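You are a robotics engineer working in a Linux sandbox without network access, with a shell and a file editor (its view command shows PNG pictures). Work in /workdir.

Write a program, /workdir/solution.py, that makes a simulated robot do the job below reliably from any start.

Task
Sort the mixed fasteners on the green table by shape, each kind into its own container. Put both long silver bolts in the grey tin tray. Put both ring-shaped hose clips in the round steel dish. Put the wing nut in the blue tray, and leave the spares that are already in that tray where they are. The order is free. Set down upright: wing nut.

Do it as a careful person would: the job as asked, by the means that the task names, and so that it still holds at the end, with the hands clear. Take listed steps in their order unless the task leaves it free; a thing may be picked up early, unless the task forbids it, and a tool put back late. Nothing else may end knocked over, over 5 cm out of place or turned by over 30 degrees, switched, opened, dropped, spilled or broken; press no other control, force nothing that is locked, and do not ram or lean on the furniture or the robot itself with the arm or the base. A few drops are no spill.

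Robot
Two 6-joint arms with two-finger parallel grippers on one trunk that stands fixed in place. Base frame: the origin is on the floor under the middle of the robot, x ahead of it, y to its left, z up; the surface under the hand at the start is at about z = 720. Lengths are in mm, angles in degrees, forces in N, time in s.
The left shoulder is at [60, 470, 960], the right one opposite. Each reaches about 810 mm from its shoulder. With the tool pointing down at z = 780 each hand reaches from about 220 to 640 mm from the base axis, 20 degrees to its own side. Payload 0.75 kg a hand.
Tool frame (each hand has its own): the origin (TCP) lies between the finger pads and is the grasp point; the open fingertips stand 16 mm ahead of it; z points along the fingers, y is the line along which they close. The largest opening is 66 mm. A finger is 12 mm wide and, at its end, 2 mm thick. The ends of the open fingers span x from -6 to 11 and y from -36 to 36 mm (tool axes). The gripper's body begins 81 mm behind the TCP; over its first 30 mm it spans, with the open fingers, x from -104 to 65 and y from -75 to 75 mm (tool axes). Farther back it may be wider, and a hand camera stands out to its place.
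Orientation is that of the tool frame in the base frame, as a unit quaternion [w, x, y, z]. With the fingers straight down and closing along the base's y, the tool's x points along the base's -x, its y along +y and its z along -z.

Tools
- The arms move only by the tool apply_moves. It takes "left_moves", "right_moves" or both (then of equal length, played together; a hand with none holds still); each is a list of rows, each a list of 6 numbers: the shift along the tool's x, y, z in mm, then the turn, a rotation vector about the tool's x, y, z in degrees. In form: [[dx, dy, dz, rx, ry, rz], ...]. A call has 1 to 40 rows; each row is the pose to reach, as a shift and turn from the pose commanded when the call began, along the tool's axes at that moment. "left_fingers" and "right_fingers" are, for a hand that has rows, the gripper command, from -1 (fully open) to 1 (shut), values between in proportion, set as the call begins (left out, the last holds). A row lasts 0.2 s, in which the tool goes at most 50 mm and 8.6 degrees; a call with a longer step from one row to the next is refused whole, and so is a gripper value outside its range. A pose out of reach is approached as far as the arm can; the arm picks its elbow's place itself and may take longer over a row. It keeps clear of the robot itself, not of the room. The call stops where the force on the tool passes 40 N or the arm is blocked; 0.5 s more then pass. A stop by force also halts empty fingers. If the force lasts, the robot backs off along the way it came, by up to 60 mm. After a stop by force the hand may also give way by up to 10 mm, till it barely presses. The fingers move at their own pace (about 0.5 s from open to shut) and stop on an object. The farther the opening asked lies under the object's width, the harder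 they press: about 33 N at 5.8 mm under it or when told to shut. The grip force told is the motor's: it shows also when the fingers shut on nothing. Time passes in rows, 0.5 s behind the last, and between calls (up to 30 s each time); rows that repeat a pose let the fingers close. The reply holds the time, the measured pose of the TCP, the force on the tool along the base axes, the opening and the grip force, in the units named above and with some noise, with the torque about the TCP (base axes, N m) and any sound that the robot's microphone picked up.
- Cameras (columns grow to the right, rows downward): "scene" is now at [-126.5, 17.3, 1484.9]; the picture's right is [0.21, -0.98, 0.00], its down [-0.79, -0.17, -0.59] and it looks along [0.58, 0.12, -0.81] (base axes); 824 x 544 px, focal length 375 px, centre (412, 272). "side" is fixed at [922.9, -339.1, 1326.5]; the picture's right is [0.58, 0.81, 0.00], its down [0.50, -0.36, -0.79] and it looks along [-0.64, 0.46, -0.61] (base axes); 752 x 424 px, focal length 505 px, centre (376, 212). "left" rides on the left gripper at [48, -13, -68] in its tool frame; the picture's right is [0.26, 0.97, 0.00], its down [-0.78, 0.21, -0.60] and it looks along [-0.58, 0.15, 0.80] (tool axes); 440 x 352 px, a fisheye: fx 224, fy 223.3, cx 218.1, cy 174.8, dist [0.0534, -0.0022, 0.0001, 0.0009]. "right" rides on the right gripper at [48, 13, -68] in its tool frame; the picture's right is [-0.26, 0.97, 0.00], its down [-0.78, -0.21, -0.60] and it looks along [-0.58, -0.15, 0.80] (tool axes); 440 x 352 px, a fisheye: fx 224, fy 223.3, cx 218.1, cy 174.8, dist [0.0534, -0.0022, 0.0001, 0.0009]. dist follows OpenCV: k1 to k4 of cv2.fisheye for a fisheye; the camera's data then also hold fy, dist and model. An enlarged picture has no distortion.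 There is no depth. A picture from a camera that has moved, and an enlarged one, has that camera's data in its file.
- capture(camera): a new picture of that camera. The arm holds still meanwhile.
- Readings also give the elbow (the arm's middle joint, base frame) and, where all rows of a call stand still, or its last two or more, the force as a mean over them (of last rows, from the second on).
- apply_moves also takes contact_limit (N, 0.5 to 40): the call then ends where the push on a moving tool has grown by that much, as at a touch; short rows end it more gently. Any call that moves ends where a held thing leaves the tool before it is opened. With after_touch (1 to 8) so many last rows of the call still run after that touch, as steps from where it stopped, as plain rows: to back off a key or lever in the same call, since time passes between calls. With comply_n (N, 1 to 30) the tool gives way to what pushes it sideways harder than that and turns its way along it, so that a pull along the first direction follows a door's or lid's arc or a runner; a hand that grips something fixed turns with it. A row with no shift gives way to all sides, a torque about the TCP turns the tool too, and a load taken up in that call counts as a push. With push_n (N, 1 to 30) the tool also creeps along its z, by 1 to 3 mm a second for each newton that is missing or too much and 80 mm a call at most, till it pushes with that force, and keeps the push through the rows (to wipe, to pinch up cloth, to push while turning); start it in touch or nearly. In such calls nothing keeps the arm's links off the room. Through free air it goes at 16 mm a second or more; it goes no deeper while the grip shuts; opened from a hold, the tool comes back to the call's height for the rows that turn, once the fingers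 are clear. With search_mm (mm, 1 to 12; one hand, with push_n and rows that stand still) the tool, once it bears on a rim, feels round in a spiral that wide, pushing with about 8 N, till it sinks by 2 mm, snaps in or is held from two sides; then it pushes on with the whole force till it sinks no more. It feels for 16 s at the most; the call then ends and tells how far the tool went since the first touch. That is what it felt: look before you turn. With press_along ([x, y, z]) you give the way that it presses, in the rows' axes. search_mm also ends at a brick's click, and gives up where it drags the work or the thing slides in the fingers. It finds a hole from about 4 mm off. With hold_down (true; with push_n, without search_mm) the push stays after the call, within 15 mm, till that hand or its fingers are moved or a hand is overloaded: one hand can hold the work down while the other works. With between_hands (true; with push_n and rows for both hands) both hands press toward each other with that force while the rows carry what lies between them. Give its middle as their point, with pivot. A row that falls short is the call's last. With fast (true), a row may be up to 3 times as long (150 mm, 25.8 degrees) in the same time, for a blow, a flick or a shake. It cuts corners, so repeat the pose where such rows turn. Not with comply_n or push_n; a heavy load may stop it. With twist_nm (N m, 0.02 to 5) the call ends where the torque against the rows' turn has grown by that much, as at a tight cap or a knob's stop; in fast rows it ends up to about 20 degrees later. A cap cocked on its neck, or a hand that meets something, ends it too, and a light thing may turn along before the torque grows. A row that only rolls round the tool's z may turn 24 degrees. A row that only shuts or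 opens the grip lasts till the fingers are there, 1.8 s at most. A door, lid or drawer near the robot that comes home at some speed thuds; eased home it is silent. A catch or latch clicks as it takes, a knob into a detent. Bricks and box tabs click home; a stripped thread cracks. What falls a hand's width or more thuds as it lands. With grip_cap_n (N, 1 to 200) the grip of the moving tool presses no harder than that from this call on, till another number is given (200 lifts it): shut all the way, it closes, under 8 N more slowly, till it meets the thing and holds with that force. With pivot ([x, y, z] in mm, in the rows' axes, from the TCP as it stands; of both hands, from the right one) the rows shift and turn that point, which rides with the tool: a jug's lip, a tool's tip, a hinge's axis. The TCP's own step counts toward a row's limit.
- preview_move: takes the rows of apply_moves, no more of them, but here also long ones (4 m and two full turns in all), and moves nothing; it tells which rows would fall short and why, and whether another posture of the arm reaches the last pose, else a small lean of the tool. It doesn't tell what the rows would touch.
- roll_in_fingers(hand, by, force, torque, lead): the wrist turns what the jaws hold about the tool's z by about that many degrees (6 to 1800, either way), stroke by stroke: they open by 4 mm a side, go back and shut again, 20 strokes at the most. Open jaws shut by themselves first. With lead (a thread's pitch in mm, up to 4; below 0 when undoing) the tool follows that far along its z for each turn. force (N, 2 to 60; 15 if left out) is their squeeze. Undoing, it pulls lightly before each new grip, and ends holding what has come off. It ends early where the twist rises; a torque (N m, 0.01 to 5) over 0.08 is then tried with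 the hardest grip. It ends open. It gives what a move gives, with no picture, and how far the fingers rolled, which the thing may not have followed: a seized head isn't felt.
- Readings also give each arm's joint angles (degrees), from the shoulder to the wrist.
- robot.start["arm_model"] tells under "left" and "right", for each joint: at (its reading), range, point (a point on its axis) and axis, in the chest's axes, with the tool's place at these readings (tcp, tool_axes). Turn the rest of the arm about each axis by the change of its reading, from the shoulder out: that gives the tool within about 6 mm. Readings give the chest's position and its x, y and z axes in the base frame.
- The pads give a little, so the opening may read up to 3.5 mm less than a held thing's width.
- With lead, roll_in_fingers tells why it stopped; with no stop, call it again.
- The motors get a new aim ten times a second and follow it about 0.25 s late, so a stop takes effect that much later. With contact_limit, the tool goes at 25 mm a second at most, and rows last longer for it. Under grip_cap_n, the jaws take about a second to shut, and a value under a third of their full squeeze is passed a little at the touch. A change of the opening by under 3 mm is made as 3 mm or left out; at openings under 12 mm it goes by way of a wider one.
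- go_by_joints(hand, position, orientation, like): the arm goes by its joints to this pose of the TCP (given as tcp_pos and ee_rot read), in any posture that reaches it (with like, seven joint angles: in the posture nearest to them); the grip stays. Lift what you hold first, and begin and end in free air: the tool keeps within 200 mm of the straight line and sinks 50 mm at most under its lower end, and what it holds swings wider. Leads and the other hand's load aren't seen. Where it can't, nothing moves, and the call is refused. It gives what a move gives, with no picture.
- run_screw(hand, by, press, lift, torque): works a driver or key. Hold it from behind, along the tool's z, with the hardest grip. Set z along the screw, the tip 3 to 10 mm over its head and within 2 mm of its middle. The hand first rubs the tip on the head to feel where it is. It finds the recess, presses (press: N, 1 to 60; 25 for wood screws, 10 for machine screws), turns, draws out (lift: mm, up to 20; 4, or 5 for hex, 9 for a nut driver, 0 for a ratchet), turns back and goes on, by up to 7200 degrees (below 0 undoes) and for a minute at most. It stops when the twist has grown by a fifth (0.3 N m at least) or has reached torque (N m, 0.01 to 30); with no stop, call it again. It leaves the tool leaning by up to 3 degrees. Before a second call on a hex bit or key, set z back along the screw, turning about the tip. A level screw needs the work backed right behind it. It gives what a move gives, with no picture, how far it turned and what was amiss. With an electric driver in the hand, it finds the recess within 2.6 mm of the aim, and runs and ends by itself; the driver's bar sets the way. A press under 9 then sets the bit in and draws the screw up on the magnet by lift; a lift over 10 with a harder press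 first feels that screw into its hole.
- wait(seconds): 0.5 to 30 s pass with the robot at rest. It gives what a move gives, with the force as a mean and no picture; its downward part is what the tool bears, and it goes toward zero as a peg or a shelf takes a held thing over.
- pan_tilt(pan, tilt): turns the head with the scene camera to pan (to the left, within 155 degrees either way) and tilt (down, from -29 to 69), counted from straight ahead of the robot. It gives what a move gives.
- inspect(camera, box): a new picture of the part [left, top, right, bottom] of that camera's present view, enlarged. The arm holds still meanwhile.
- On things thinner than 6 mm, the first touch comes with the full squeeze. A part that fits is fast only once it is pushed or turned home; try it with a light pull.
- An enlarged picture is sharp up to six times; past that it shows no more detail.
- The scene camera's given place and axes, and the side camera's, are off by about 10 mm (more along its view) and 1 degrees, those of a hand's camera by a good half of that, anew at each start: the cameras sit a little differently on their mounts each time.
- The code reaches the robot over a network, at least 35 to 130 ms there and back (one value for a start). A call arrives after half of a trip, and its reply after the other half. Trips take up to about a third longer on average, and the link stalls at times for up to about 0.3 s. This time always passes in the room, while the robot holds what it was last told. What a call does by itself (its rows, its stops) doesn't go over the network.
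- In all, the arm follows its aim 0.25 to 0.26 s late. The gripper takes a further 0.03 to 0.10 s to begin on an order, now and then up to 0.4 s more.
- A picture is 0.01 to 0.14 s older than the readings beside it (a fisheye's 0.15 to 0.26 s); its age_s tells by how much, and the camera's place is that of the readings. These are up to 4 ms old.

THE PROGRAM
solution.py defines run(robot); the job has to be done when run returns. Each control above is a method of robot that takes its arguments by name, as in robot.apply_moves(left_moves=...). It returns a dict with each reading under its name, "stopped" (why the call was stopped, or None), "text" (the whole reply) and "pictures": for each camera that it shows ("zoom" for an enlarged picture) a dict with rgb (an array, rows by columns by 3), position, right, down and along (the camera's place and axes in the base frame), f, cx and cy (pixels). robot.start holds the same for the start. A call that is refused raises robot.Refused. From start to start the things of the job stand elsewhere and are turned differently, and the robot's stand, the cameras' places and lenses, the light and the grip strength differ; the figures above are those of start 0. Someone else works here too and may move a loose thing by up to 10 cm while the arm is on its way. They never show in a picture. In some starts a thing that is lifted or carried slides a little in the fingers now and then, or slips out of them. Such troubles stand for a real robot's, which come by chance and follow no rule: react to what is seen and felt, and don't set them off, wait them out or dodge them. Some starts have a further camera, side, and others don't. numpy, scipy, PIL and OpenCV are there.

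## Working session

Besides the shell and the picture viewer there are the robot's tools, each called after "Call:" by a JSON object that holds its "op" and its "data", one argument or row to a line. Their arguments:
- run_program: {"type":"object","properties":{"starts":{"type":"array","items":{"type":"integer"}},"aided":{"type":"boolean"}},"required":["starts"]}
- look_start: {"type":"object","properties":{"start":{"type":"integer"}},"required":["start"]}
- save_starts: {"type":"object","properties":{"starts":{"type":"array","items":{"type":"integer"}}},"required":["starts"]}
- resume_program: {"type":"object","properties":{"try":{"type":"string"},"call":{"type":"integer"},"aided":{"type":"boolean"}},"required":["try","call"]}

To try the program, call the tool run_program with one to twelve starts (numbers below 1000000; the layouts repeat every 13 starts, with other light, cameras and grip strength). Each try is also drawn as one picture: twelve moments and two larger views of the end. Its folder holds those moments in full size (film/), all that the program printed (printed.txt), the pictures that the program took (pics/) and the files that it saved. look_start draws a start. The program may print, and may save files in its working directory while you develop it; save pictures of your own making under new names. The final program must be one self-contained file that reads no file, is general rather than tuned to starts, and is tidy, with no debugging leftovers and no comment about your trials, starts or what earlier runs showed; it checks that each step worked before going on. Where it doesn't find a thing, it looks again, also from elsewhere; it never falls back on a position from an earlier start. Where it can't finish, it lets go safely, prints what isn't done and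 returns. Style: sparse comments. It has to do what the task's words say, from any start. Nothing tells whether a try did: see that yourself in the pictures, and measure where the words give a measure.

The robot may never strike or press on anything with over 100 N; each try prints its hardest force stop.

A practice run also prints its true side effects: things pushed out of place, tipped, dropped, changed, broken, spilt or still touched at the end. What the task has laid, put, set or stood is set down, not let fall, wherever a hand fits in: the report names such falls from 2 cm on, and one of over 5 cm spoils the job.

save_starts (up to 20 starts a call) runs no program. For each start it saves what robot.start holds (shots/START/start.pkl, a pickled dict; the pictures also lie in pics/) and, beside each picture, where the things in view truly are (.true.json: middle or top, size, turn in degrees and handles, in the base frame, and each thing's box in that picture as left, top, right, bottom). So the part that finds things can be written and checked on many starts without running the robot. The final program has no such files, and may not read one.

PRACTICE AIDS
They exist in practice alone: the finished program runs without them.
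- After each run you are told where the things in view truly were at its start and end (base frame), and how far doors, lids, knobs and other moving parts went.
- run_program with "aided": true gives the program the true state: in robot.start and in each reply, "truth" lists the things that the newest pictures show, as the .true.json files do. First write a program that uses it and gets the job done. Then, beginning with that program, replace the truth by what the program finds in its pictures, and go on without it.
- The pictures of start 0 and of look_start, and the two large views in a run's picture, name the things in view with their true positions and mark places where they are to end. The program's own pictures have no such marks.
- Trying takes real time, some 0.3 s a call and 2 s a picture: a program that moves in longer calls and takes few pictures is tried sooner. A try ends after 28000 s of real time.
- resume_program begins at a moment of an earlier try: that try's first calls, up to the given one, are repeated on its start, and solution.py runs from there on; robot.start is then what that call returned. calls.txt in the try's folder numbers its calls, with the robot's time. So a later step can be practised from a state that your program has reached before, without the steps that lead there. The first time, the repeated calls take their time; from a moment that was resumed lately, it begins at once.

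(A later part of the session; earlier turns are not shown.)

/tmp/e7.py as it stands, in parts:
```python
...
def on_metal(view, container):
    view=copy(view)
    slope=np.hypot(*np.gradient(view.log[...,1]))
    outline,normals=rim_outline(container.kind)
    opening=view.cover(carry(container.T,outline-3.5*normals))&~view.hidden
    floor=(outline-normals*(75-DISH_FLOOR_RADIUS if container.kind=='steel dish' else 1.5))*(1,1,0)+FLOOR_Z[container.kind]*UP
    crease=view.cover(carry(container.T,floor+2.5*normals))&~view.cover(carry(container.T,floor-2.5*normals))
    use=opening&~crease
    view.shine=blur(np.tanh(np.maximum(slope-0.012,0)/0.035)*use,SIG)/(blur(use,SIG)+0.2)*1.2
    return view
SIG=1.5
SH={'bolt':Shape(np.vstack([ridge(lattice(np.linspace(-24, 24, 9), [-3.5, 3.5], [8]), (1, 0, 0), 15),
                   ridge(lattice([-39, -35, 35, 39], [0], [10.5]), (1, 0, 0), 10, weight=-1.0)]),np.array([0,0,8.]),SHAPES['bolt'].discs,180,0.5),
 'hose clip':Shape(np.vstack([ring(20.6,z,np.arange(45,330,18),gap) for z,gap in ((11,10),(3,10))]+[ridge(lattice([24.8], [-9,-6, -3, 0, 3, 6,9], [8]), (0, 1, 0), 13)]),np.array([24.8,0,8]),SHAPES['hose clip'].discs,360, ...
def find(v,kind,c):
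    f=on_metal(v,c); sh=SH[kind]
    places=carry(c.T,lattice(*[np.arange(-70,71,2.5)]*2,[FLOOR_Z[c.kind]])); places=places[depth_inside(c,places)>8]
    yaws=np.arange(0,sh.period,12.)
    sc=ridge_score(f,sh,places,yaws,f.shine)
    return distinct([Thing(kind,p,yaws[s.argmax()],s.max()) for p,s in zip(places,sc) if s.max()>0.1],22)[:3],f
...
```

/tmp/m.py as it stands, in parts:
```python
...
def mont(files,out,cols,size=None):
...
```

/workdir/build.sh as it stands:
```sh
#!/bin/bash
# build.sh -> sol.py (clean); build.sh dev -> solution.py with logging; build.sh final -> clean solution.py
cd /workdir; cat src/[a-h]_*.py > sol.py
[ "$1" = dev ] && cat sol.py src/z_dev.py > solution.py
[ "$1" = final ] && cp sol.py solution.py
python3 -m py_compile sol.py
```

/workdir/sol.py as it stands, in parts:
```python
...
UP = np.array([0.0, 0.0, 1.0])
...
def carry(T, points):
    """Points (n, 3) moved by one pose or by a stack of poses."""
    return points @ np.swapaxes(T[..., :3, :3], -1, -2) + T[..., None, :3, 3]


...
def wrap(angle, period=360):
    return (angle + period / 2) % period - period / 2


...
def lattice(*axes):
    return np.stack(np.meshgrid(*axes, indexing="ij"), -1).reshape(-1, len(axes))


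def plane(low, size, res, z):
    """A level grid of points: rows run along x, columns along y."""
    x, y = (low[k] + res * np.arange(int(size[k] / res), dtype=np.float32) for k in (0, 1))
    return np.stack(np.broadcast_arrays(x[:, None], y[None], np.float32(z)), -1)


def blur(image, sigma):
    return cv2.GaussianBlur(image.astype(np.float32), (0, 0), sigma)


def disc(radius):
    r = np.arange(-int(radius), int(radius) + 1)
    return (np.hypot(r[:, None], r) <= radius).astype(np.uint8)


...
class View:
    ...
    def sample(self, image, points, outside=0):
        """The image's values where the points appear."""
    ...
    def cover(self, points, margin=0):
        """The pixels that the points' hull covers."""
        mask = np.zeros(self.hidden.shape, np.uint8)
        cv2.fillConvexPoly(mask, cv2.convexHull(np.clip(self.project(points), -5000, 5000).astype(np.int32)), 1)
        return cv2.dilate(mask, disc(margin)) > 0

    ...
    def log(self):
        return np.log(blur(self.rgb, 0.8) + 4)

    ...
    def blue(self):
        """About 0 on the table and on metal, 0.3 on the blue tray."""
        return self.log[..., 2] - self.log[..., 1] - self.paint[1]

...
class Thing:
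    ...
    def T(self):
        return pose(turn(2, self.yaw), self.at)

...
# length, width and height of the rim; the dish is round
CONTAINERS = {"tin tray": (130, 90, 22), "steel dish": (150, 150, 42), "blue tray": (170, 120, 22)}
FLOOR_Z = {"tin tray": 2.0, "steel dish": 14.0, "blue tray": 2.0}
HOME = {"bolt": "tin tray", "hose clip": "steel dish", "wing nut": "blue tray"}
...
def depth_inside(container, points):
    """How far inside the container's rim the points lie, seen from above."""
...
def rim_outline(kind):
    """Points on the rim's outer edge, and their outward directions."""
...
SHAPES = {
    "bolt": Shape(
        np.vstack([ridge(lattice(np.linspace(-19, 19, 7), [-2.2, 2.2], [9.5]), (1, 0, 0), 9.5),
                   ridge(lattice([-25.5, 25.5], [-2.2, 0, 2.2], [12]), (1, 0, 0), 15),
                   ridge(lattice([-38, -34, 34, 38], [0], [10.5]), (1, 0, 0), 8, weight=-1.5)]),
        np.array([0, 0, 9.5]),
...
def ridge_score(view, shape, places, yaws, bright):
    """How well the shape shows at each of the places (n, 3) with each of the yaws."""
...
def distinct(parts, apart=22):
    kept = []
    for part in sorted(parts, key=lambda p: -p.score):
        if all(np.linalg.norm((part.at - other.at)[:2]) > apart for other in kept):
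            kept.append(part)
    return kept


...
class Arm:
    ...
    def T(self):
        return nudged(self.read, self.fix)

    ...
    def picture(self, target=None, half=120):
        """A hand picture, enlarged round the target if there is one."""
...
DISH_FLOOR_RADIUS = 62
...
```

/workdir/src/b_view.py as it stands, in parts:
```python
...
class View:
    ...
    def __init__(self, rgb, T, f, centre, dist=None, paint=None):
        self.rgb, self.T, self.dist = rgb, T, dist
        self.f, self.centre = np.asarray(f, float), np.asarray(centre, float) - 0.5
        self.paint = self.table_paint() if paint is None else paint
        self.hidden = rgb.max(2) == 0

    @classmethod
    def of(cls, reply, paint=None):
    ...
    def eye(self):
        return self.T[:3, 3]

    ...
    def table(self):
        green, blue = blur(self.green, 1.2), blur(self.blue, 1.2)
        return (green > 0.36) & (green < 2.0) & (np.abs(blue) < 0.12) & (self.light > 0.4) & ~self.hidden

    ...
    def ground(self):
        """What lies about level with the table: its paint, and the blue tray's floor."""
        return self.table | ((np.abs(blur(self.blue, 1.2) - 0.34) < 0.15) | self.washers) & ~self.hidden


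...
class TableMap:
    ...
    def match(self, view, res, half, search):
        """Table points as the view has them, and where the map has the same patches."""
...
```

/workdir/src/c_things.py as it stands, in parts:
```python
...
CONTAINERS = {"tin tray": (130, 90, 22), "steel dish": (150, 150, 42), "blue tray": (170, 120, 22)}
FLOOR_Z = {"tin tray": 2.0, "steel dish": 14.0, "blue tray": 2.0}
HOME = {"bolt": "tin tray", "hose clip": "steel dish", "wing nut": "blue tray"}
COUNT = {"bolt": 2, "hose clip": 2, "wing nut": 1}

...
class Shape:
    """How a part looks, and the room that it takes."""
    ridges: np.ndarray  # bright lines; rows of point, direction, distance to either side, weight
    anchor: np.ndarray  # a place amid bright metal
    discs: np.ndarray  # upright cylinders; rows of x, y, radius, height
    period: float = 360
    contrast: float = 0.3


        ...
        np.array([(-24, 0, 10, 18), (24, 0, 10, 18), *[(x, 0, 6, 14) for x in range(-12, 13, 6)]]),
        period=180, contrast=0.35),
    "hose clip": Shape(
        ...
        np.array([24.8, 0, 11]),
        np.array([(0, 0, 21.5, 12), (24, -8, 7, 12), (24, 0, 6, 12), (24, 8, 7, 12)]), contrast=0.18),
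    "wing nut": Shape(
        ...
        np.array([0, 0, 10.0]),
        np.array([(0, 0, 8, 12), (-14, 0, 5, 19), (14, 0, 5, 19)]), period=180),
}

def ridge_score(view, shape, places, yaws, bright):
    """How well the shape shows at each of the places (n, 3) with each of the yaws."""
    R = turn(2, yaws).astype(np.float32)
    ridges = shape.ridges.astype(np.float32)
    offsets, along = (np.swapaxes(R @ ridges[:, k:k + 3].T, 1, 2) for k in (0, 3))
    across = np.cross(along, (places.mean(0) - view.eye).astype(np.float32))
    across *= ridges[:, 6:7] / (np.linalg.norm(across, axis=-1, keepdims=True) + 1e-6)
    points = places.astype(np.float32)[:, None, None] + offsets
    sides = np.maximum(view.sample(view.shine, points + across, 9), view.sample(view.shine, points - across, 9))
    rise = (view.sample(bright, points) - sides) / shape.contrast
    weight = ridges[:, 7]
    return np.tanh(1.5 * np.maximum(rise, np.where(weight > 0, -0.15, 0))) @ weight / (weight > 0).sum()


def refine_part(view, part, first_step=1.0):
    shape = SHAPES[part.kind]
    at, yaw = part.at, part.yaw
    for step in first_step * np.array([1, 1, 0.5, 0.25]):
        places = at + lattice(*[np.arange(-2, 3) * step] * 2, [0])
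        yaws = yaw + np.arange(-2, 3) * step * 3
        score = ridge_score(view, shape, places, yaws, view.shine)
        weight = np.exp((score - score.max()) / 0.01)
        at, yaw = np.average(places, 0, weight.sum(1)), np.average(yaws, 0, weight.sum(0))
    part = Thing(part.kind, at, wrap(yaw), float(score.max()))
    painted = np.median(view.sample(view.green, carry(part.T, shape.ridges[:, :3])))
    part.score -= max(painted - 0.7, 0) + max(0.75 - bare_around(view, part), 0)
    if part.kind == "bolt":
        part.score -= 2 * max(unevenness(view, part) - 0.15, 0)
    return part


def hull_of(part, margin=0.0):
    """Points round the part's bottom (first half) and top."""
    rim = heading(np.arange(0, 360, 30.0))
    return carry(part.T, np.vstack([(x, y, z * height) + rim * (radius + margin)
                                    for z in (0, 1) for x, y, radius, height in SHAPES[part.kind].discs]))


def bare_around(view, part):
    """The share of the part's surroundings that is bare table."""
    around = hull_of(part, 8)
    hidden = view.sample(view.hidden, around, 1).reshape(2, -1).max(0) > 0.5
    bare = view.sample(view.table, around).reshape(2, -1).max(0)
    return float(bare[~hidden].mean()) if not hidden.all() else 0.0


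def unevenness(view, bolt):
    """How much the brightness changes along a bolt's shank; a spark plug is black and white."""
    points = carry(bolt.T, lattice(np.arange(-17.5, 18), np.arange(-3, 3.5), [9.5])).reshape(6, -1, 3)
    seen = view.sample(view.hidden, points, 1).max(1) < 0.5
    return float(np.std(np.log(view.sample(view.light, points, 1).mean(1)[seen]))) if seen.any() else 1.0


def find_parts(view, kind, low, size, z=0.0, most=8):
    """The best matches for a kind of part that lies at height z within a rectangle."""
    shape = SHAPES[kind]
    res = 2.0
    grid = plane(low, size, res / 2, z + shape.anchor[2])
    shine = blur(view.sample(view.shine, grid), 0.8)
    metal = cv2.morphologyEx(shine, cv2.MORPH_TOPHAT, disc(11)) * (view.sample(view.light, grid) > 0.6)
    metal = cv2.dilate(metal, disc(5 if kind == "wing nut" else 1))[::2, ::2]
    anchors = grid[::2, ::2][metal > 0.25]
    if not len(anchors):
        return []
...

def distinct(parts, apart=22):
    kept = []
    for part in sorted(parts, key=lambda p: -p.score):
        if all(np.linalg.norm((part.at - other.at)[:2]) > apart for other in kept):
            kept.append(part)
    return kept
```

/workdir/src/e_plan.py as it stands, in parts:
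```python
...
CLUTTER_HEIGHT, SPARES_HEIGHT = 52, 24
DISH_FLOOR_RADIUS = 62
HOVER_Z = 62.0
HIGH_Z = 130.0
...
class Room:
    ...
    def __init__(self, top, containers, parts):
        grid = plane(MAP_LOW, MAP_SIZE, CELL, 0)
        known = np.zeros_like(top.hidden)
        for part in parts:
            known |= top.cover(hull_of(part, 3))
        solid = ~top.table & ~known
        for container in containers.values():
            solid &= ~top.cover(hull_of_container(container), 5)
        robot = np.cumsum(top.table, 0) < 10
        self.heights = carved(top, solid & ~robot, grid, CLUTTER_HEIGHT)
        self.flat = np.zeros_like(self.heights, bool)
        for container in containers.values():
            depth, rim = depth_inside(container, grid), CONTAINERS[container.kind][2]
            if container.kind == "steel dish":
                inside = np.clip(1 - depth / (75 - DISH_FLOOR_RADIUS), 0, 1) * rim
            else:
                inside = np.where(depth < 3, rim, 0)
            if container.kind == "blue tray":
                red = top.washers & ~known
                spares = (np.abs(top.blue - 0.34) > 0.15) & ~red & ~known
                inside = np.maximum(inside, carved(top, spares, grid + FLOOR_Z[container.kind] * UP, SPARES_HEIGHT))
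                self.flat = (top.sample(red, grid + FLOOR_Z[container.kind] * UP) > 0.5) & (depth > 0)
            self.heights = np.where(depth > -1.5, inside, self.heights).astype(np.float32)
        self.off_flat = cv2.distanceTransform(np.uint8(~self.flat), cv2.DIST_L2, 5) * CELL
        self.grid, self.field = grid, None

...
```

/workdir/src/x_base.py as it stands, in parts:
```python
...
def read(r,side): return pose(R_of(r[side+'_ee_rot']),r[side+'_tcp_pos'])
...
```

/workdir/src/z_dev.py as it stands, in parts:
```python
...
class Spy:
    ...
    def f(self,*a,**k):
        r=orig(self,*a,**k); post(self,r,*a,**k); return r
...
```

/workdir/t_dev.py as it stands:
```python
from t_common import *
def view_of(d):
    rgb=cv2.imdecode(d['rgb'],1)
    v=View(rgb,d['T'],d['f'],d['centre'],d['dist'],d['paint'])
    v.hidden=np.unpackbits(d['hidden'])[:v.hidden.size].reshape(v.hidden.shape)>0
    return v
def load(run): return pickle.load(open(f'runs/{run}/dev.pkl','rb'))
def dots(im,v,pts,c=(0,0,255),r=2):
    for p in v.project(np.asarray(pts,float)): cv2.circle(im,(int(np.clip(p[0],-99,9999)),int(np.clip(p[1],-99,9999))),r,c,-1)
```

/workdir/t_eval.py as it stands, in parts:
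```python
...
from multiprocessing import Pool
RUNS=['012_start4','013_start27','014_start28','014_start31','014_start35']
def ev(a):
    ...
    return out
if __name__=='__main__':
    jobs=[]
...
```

```bash
cd /workdir && grep -n -v '^   look' runs/010_start6/dev.txt | cut -c1-170 | sed -n 4,60p; sed -i 's|    return view$|    if container.kind=="tin tray": view.shine=cv2.morphologyEx(blur(view.shine,2),cv2.MORPH_OPEN,disc(6))\n    return view|' /tmp/e7.py; python3 /tmp/e7.py | sort -k2,3 -s | grep bolt | cut -c1-90
```

```text
4:survey 24 t21 [('bolt', ([330.,  28.]), 0.95), ('bolt', ([ 316., -177.]), 0.9), ('hose', ([288., 249.]), 0.91), ('hose', ([404.,  40.]), 0.76), ('wing', ([354., -26.]),
5: plan hose clip left 8 [288. 249.   7. -10.   0.   0.] [400. 289.  21. -25.   0.   0.]
9:   fingers 0 ->40.0
10:  ! 35 apply_moves stopped in row 5 (left hand): the held thing left the tool; the comman []
11:>> the left arm was stopped; looking again
12:survey 44 t52 [('bolt', ([330.,  28.]), 0.95), ('bolt', ([ 316., -177.]), 0.9), ('hose', ([404.,  40.]), 0.77), ('wing', ([354., -26.]), 0.99)]
13: plan bolt right 9 [ 316. -177.    7.    3.    0.    0.] [ 425. -155.    9.   30.    0.    0.]
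17:   fingers 0 ->8.5
20:   touch True z7.1
23:survey 77 t89 [('bolt', ([330.,  28.]), 0.95), ('hose', ([405.,  40.]), 0.77), ('wing', ([354., -26.]), 0.99)]
24: plan bolt right 11 [330.  28.   7. 142.   0.   0.] [ 425. -105.    9.   40.    0.    0.]
28:   fingers 0 ->8.5
31:   touch True z10.8
34:survey 109 t128 [('hose', ([404.,  40.]), 0.76), ('wing', ([354., -26.]), 0.99)]
35: plan hose clip left 12 [ 404.   40.    7. -113.    0.    0.] [440. 267.  21. -25.   0.   0.]
39:   fingers 0 ->40.0
40:  ! 120 apply_moves stopped in row 8 (left hand): the held thing left the tool; the comman []
41:>> the left arm was stopped; looking again
42:survey 129 t153 [('hose', ([427.,  99.]), np.float32(0.66)), ('wing', ([354., -26.]), 0.99)]
43: plan hose clip left 8 [427.  99.   7. -55.   0.   0.] [441. 269.  21. -25.   0.   0.]
47:   fingers 0 ->39.2
50:   touch True z20.5
53:survey 162 t191 [('wing', ([354., -26.]), 0.99)]
54: plan wing nut left 18 [354. -26.   8.  -6.  18.   0.] [569. 109.  10. -20.  18.   0.]
59:   fingers 0 ->11.5
62:   touch True z12.3
65:survey 199 t231 []
66:real 298
start0 HEAD bolt 0 [] | [0.43]
start0 HEAD bolt 1 [0.94] | [0.56]
start0 HEAD bolt 2 [0.84, 0.82] | [0.64]
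start1 HEAD bolt 0 [] | [0.86]
start1 HEAD bolt 1 [0.89] | [0.87]
start1 HEAD bolt 2 [0.94, 0.87] | [0.83]
start2 HEAD bolt 0 [] | [0.75]
start2 HEAD bolt 1 [0.93] | [0.81]
start2 HEAD bolt 2 [0.93, 0.78] | [0.62]
start3 HEAD bolt 0 [] | [0.75]
start3 HEAD bolt 1 [0.93] | [0.62]
start3 HEAD bolt 2 [0.94, 0.93] | [0.71]
start4 HEAD bolt 0 [] | [0.47]
start4 HEAD bolt 1 [0.93] | [0.67]
start5 HEAD bolt 0 [] | [0.79]
start5 HEAD bolt 1 [0.91] | [0.75]
start6 HEAD bolt 0 [] | [0.65]
start6 HEAD bolt 1 [0.9] | [0.6]
start6 HEAD bolt 2 [0.91, 0.89] | [0.7]
start7 HEAD bolt 0 [] | [0.84]
start7 HEAD bolt 1 [0.96] | [0.84]
start7 HEAD bolt 2 [0.94, 0.89] | [0.64]
start4 HEAD bolt 0 [] | [0.45]
start4 HEAD bolt 1 [0.87] | [0.69]
start0 hand bolt 1 [(9, 0.88)] | [0.62]
start0 hand bolt 2 [(5, 0.88), (44, 0.83)] | [0.63]
start1 hand bolt 1 [(8, 0.88)] | [0.68]
start1 hand bolt 2 [(8, 0.92), (42, 0.89)] | [0.57]
start2 hand bolt 1 [(4, 0.88)] | [0.65]
start2 hand bolt 2 [(36, 0.78), (3, 0.69)] | [0.68]
start3 hand bolt 1 [(3, 0.88)] | [0.59]
start3 hand bolt 2 [(52, 0.88), (6, 0.83)] | [0.58]
start4 hand bolt 1 [(3, 0.88)] | [0.6]
start5 hand bolt 1 [(3, 0.85)] | [0.61]
start6 hand bolt 1 [(5, 0.86)] | [0.54]
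start6 hand bolt 2 [(46, 0.96), (6, 0.93)] | [0.59]
start7 hand bolt 1 [(5, 0.87)] | [0.5]
start7 hand bolt 2 [(5, 0.82), (19, 0.53)] | [0.53]
start4 hand bolt 1 [(10, 0.85)] | [0.57]
```

```bash
cd /workdir && cat > /tmp/e8.py <<'E'
import sys; sys.path.insert(0,'/tmp')
from e7 import *
ims=[];i2=[];i3=[]
for run in ['009_start1','010_start2','010_start5','010_start7']:
  L=load(run); T=[e for e in L if e[0]=='top']
  for top in (T[0],T[-1]):
    v=view_of(top[1]); c=Thing(**top[2]['tin tray']); r,f=find(v,'bolt',c)
    g=plane(c.at[:2]-80,(160,160),0.8,10)
    im=bgr(v); 
    for p in r: dots(im,v,carry(p.T,SH['bolt'].ridges[:,:3]),r=1)
    ims.append(np.clip(v.sample(im,g),0,255).astype(np.uint8)[::-1,::-1])
    i2.append(cv2.cvtColor(np.clip(v.sample(f.shine,g)*255,0,255).astype(np.uint8)[::-1,::-1],cv2.COLOR_GRAY2BGR))
    th=cv2.morphologyEx(v.log[...,1],cv2.MORPH_CLOSE,disc(3)); th=th-cv2.morphologyEx(th,cv2.MORPH_OPEN,disc(14))
    i3.append(cv2.cvtColor(np.clip(v.sample(th,g)*255/0.4,0,255).astype(np.uint8)[::-1,::-1],cv2.COLOR_GRAY2BGR))
mont(ims+i2+i3,'v/e8.png',8)
E
python3 /tmp/e8.py
```

```text
(no output)
```

View /workdir/v/e8.png

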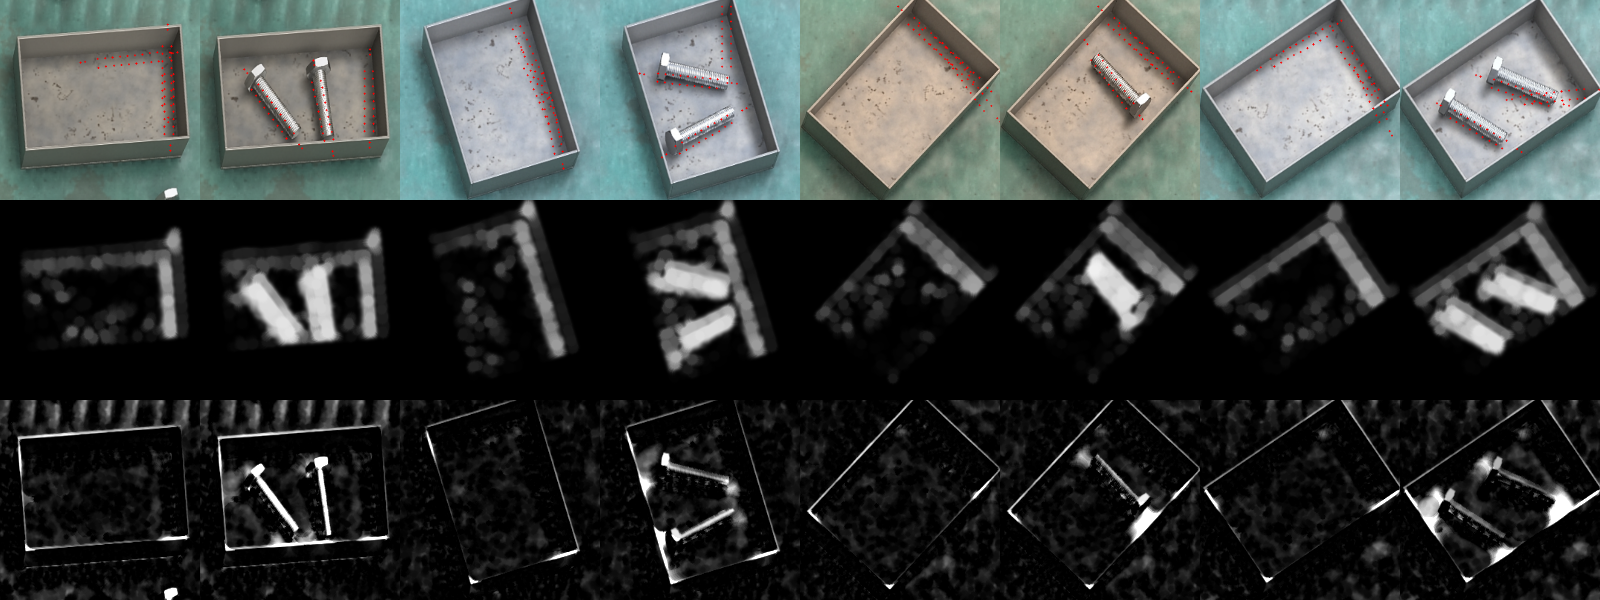

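```bash
cd /workdir && cat > /tmp/e9.py <<'E'
import sys; sys.path.insert(0,'/workdir')
from t_dev import *
import sol
A,B,SIG,SPREAD=[float(a) for a in sys.argv[1:5]]
def on_metal(view, container):
    view=copy(view)
    l=view.log[...,1]
    fine=np.abs(l-blur(l,1.5))
    outline,normals=rim_outline(container.kind)
    opening=view.cover(carry(container.T,outline-3.5*normals))&~view.hidden
    floor=(outline-normals*(75-DISH_FLOOR_RADIUS if container.kind=='steel dish' else 1.5))*(1,1,0)+FLOOR_Z[container.kind]*UP
    crease=view.cover(carry(container.T,floor+2.5*normals))&~view.cover(carry(container.T,floor-2.5*normals))
    use=opening&~crease
    view.shine=blur(np.tanh(np.maximum(fine-A,0)/B)*use,SIG)/(blur(use,SIG)+0.2)*1.2
    return view
SH={k:replace(s,ridges=s.ridges+np.r_[0,0,0,0,0,0,SPREAD,0]) for k,s in SHAPES.items()}
def find(v,kind,c):
    f=on_metal(v,c); sh=SH[kind]
    places=carry(c.T,lattice(*[np.arange(-70,71,2.5)]*2,[FLOOR_Z[c.kind]])); places=places[depth_inside(c,places)>8]
    yaws=np.arange(0,sh.period,12.)
    sc=ridge_score(f,sh,places,yaws,f.shine)
    return distinct([Thing(kind,p,yaws[s.argmax()],s.max()) for p,s in zip(places,sc) if s.max()>0.05],22)[:3],f
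if __name__=='__main__':
  ims=[]; S={}
  def rec(key,r,n):
    S.setdefault(key,([],[])); s=[float(p.score) for p in r]+[0]*3; S[key][0].extend(s[:n]); S[key][1].append(s[n])
  for run in ['009_start0','009_start1','010_start2','010_start3','010_start4','010_start5','010_start6','010_start7','012_start4']:
    L=load(run); seen=set()
    for k,e in enumerate(L):
        ex=lambda kind:(run=='010_start6' and kind=='hose clip' and k>1)
        if e[0]=='top':
            top=e; v=view_of(top[1])
            for kind in ('bolt','hose clip'):
                c=Thing(**top[2][HOME[kind]]); n=sum(p['kind']==kind for p in top[4])+ex(kind)
                if (kind,n) in seen: continue
                seen.add((kind,n))
                r,f=find(v,kind,c); rec(('head',kind),r,n)
                if n==2: ims.append(cv2.cvtColor(np.clip(v.sample(f.shine,plane(c.at[:2]-80,(160,160),1,10))*255,0,255).astype(np.uint8)[::-1,::-1],cv2.COLOR_GRAY2BGR))
        if e[0]=='look' and e[5] is not None and e[5][2]>0 and e[3][2,3]>55 and e[4]>38 and (e[4]>55 or e[5][2]<5):
            v=view_of(e[2]); t=e[5]
            c=Thing(**min(top[2].values(),key=lambda c:np.linalg.norm(c['at'][:2]-t[:2])))
            if c.kind=='blue tray': continue
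            kind={b:a for a,b in HOME.items()}[c.kind]; n=1+sum(p['kind']==kind for p in top[4])+ex(kind)
            r,f=find(v,kind,c); rec(('hand',kind),r,n)
  for k,(a,b) in S.items(): print(k,np.array2string(np.sort(a)[:6],precision=2),np.array2string(np.sort(b)[::-1][:5],precision=2))
  mont(ims[:32],'v/e7.png',8)
E
(python3 /tmp/e9.py 0.01 0.02 2 5 > /tmp/o1 & python3 /tmp/e9.py 0.006 0.02 1.5 6 > /tmp/o2; wait); cat /tmp/o1 /tmp/o2
```

```text
('head', 'bolt') [0.79 0.84 0.86 0.89 0.89 0.89] [0.87 0.77 0.75 0.72 0.71]
('head', 'hose clip') [0.43 0.91 0.92 0.92 0.93 0.94] [0.66 0.63 0.61 0.61 0.56]
('hand', 'hose clip') [0.51 0.57 0.57 0.65 0.83 0.83] [0.61 0.57 0.57 0.56 0.56]
('hand', 'bolt') [0.58 0.84 0.85 0.85 0.86 0.87] [0.73 0.72 0.69 0.67 0.66]
('head', 'bolt') [0.8  0.8  0.84 0.84 0.86 0.87] [0.8  0.79 0.73 0.73 0.72]
('head', 'hose clip') [0.45 0.93 0.94 0.95 0.95 0.95] [0.67 0.66 0.64 0.61 0.61]
('hand', 'hose clip') [0.55 0.58 0.64 0.79 0.84 0.84] [0.63 0.62 0.61 0.6  0.6 ]
('hand', 'bolt') [0.67 0.8  0.83 0.86 0.86 0.86] [0.75 0.74 0.7  0.69 0.68]
```

```bash
cd /workdir && python3 - <<'E'
s=open('/tmp/e9.py').read()
s=s.replace("    return distinct([Thing(kind,p,yaws[s.argmax()],s.max()) for p,s in zip(places,sc) if s.max()>0.05],22)[:3],f",
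"""    r=distinct([Thing(kind,p,yaws[s.argmax()],s.max()) for p,s in zip(places,sc) if s.max()>0.05],6)[:20]
    for p in r:
        p.score-=max(0.8-np.mean(v.sample(f.shine,carry(p.T,sh.ridges[sh.ridges[:,7]>0,:3]))),0)
    return distinct(r)[:3],f""").replace("and k>1)","and k>15)")
open('/tmp/e9.py','w').write(s)
E
(python3 /tmp/e9.py 0.01 0.02 2 5 > /tmp/o1 & python3 /tmp/e9.py 0.006 0.02 2 6 > /tmp/o2; wait); cat /tmp/o1 /tmp/o2
```

```text
('head', 'bolt') [0.61 0.66 0.66 0.68 0.7  0.78] [0.48 0.44 0.42 0.42 0.42]
('head', 'hose clip') [0.67 0.67 0.68 0.69 0.71 0.72] [0.31 0.19 0.18 0.14 0.14]
('hand', 'hose clip') [0.05 0.16 0.21 0.4  0.66 0.67] [0.28 0.27 0.18 0.17 0.17]
('hand', 'bolt') [0.18 0.66 0.69 0.72 0.74 0.75] [0.43 0.36 0.35 0.35 0.34]
('head', 'bolt') [0.64 0.68 0.72 0.75 0.77 0.78] [0.63 0.62 0.53 0.49 0.48]
('head', 'hose clip') [0.69 0.75 0.75 0.76 0.76 0.77] [0.29 0.25 0.24 0.22 0.22]
('hand', 'hose clip') [0.13 0.26 0.29 0.69 0.69 0.72] [0.38 0.33 0.3  0.3  0.28]
('hand', 'bolt') [0.34 0.7  0.72 0.76 0.77 0.77] [0.52 0.46 0.42 0.4  0.39]
```

View /workdir/v/e7.png

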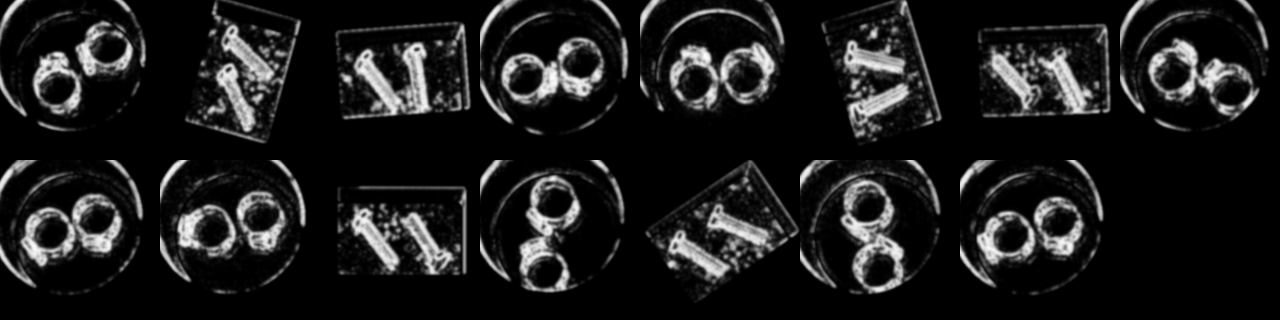

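```bash
cd /workdir && cp -r src src_bak1 && python3 - <<'E'
import re
s=open('src/c_things.py').read()
s=s.replace('''FLOOR_Z = {"tin tray": 2.0, "steel dish": 14.0, "blue tray": 2.0}
''','''FLOOR_Z = {"tin tray": 2.0, "steel dish": 14.0, "blue tray": 2.0}
WALL = {"tin tray": 1.5, "steel dish": 13.0, "blue tray": 3.0}  # from the rim's outer edge to the floor's
''')
s=s.replace('''    discs: np.ndarray  # upright cylinders; rows of x, y, radius, height
    period: float = 360
''','''    discs: np.ndarray  # upright cylinders; rows of x, y, radius, height
    sure: float  # the ridge score from which on a match counts
    period: float = 360
''')
s=s.replace("period=180, contrast=0.35),","sure=0.8, period=180, contrast=0.35),")
s=s.replace("(24, 8, 7, 12)]), contrast=0.18),","(24, 8, 7, 12)]), sure=0.6, contrast=0.18),")
s=s.replace("(14, 0, 5, 19)]), period=180),","(14, 0, 5, 19)]), sure=0.72, period=180),")
i=s.index("def ridge_score")
s=s[:i]+'''def on_metal(view, container, others=()):
    """The view with fine detail for its shine: nothing else tells a part from a metal floor."""
    outline, normals = rim_outline(container.kind)
    floor = (outline - WALL[container.kind] * normals) * (1, 1, 0) + FLOOR_Z[container.kind] * UP
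    opening, outer, inner = (view.cover(carry(container.T, points)) for points in (
        outline - 3.5 * normals, floor + 2.5 * normals, floor - 2.5 * normals))
    used = opening & (inner | ~outer) & ~view.hidden
    for part in others:
        used &= ~view.cover(hull_of(part, 2))
    fine = np.abs(view.log[..., 1] - blur(view.log[..., 1], 1.5))
    view = copy(view)
    view.shine = 1.2 * blur(np.tanh(np.maximum(fine - 0.01, 0) / 0.02) * used, 2) / (blur(used, 2) + 0.2)
    view.light, view.metal_floor = np.ones_like(fine), True
    return view


def shape_in(view, kind):
    shape = SHAPES[kind]
    return replace(shape, ridges=shape.ridges + 5 * np.eye(8)[6], sure=0.55) if view.metal_floor else shape


'''+s[i:]
a=s.index("def refine_part"); b=s.index("def hull_of(")
s=s[:a]+'''def refine_part(view, part):
    """The part fitted to the picture. A score above 0 is a sure match."""
    shape = shape_in(view, part.kind)
    at, yaw = part.at, part.yaw
    for step in (1, 1, 0.5, 0.25):
        places = at + lattice(*[np.arange(-2, 3) * step] * 2, [0])
        yaws = yaw + np.arange(-2, 3) * step * 3
        score = ridge_score(view, shape, places, yaws, view.shine)
        weight = np.exp((score - score.max()) / 0.01)
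        at, yaw = np.average(places, 0, weight.sum(1)), np.average(yaws, 0, weight.sum(0))
    part = Thing(part.kind, at, wrap(yaw), float(score.max()) - shape.sure)
    body = carry(part.T, shape.ridges[shape.ridges[:, 7] > 0, :3])
    if view.metal_floor:
        flaws = [0.8 - view.sample(view.shine, body).mean()]
    else:
        flaws = [np.median(view.sample(view.green, body)) - 0.7, 0.75 - bare_around(view, part)]
        if part.kind == "bolt":
            flaws += [2 * (unevenness(view, part) - 0.15), 0.85 - np.percentile(view.sample(view.light, body), 70)]
    part.score -= float(np.maximum(flaws, 0).sum())
    return part


'''+s[b:]
s=s.replace('''    """The share of the part's surroundings that is bare table."""''','''    """The share of the part's surroundings that is bare ground."""''')
s=s.replace("bare = view.sample(view.table, around)","bare = view.sample(view.ground if part.at[2] > 0 else view.table, around)")
s=s.replace('''def find_parts(view, kind, low, size, z=0.0, most=8):
    """The best matches for a kind of part that lies at height z within a rectangle."""
    shape = SHAPES[kind]''','''def find_parts(view, kind, low, size, z=0.0, most=8):
    """The best matches for a kind of part that lies at height z within a rectangle."""
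    shape = shape_in(view, kind)''')
s=s.replace('''def distinct(parts''','''def find_inside(view, kind, container, others=()):
    """The sure matches for a kind of part in a container, apart from the other parts there."""
    if container.kind != "blue tray":
        view = on_metal(view, container, others)
    parts = find_parts(view, kind, container.at[:2] - 100, (200, 200), FLOOR_Z[container.kind], most=4)
    return [part for part in parts if part.score > 0 and depth_inside(container, part.at) > 5]


def in_full_view(view, part):
    return view.sample(view.hidden, hull_of(part, 4), 1).mean() < 0.03


def distinct(parts''')
open('src/c_things.py','w').write(s)
s=open('src/b_view.py').read()
s=s.replace('''        self.hidden = rgb.max(2) == 0
''','''        self.hidden = rgb.max(2) == 0
        self.metal_floor = False
''')
open('src/b_view.py','w').write(s)
s=open('src/e_plan.py').read()
s=s.replace("DISH_FLOOR_RADIUS = 62\n","").replace("(75 - DISH_FLOOR_RADIUS)","WALL[container.kind]")
open('src/e_plan.py','w').write(s)
E
./build.sh; cat > t_inside.py <<'E'
from t_dev import *
from multiprocessing import Pool
def one(run):
    L=load(run); seen=set(); S=[]
    for k,e in enumerate(L):
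        if e[0]!='top': continue
        v=view_of(e[1]); C={k:Thing(**c) for k,c in e[2].items()}
        for kind in COUNT:
            n=sum(p['kind']==kind for p in e[4])+(run=='010_start6' and kind=='hose clip' and k>15)
            if (kind,n) in seen: continue
            seen.add((kind,n)); c=C[HOME[kind]]
            def raw(kind,others=()):
                w=v if c.kind=='blue tray' else on_metal(v,c,others)
                return [p for p in find_parts(w,kind,c.at[:2]-100,(200,200),FLOOR_Z[c.kind],most=4) if depth_inside(c,p.at)>5]
            r=raw(kind); s=[p.score for p in r]+[-1]*3
            S+=[((kind,'true'),x,run) for x in s[:n]]+[((kind,'false'),s[n],run)]
            for o in COUNT:
                if o!=kind: S.append(((o,'false in '+c.kind),max([p.score for p in raw(o,r[:n])],default=-1),run))
    return S
if __name__=='__main__':
    with Pool(2) as p: S=sum(p.map(one,sys.argv[1:]),[])
    for key in sorted({s[0] for s in S}):
        x=sorted([(s[1],s[2][-3:]) for s in S if s[0]==key],reverse=key[1]!='true')
        print(key,len(x),' '.join('%.2f(%s)'%a for a in x[:6]))
E
time python3 t_inside.py 009_start0 009_start1 010_start{2,3,4,5,6,7} 012_start4
```

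```text
('bolt', 'false') 24 0.08(rt0) 0.03(rt1) -0.08(rt2) -0.11(rt6) -0.12(rt5) -0.13(rt4)
('bolt', 'false in blue tray') 17 -0.23(rt6) -0.24(rt1) -0.27(rt1) -0.31(rt0) -0.32(rt0) -0.35(rt3)
('bolt', 'false in steel dish') 27 -0.05(rt5) -0.08(rt4) -0.10(rt5) -0.11(rt4) -0.11(rt4) -0.11(rt5)
('bolt', 'true') 21 0.17(rt0) 0.18(rt0) 0.22(rt6) 0.23(rt6) 0.25(rt2) 0.28(rt0)
('hose clip', 'false') 27 -0.57(rt2) -0.59(rt7) -0.62(rt3) -0.63(rt4) -0.64(rt4) -0.67(rt1)
('hose clip', 'false in blue tray') 17 -0.21(rt2) -0.23(rt0) -0.23(rt2) -0.24(rt0) -0.24(rt7) -0.26(rt7)
('hose clip', 'false in tin tray') 24 -0.51(rt1) -0.52(rt0) -0.53(rt1) -0.54(rt3) -0.58(rt0) -0.59(rt6)
('hose clip', 'true') 27 0.14(rt2) 0.18(rt5) 0.18(rt5) 0.18(rt0) 0.19(rt4) 0.19(rt1)
('wing nut', 'false') 17 -0.23(rt7) -0.24(rt2) -0.26(rt2) -0.27(rt1) -0.28(rt4) -0.28(rt4)
('wing nut', 'false in steel dish') 27 -0.05(rt2) -0.19(rt7) -0.23(rt7) -0.23(rt5) -1.00(rt7) -1.00(rt6)
('wing nut', 'false in tin tray') 24 -0.28(rt1) -0.29(rt5) -0.34(rt0) -0.35(rt0) -0.37(rt5) -0.37(rt7)
('wing nut', 'true') 8 0.03(rt4) 0.04(rt2) 0.06(rt7) 0.09(rt0) 0.14(rt5) 0.15(rt6)
real	0m15.749s
user	0m28.110s
sys	0m0.737s
```

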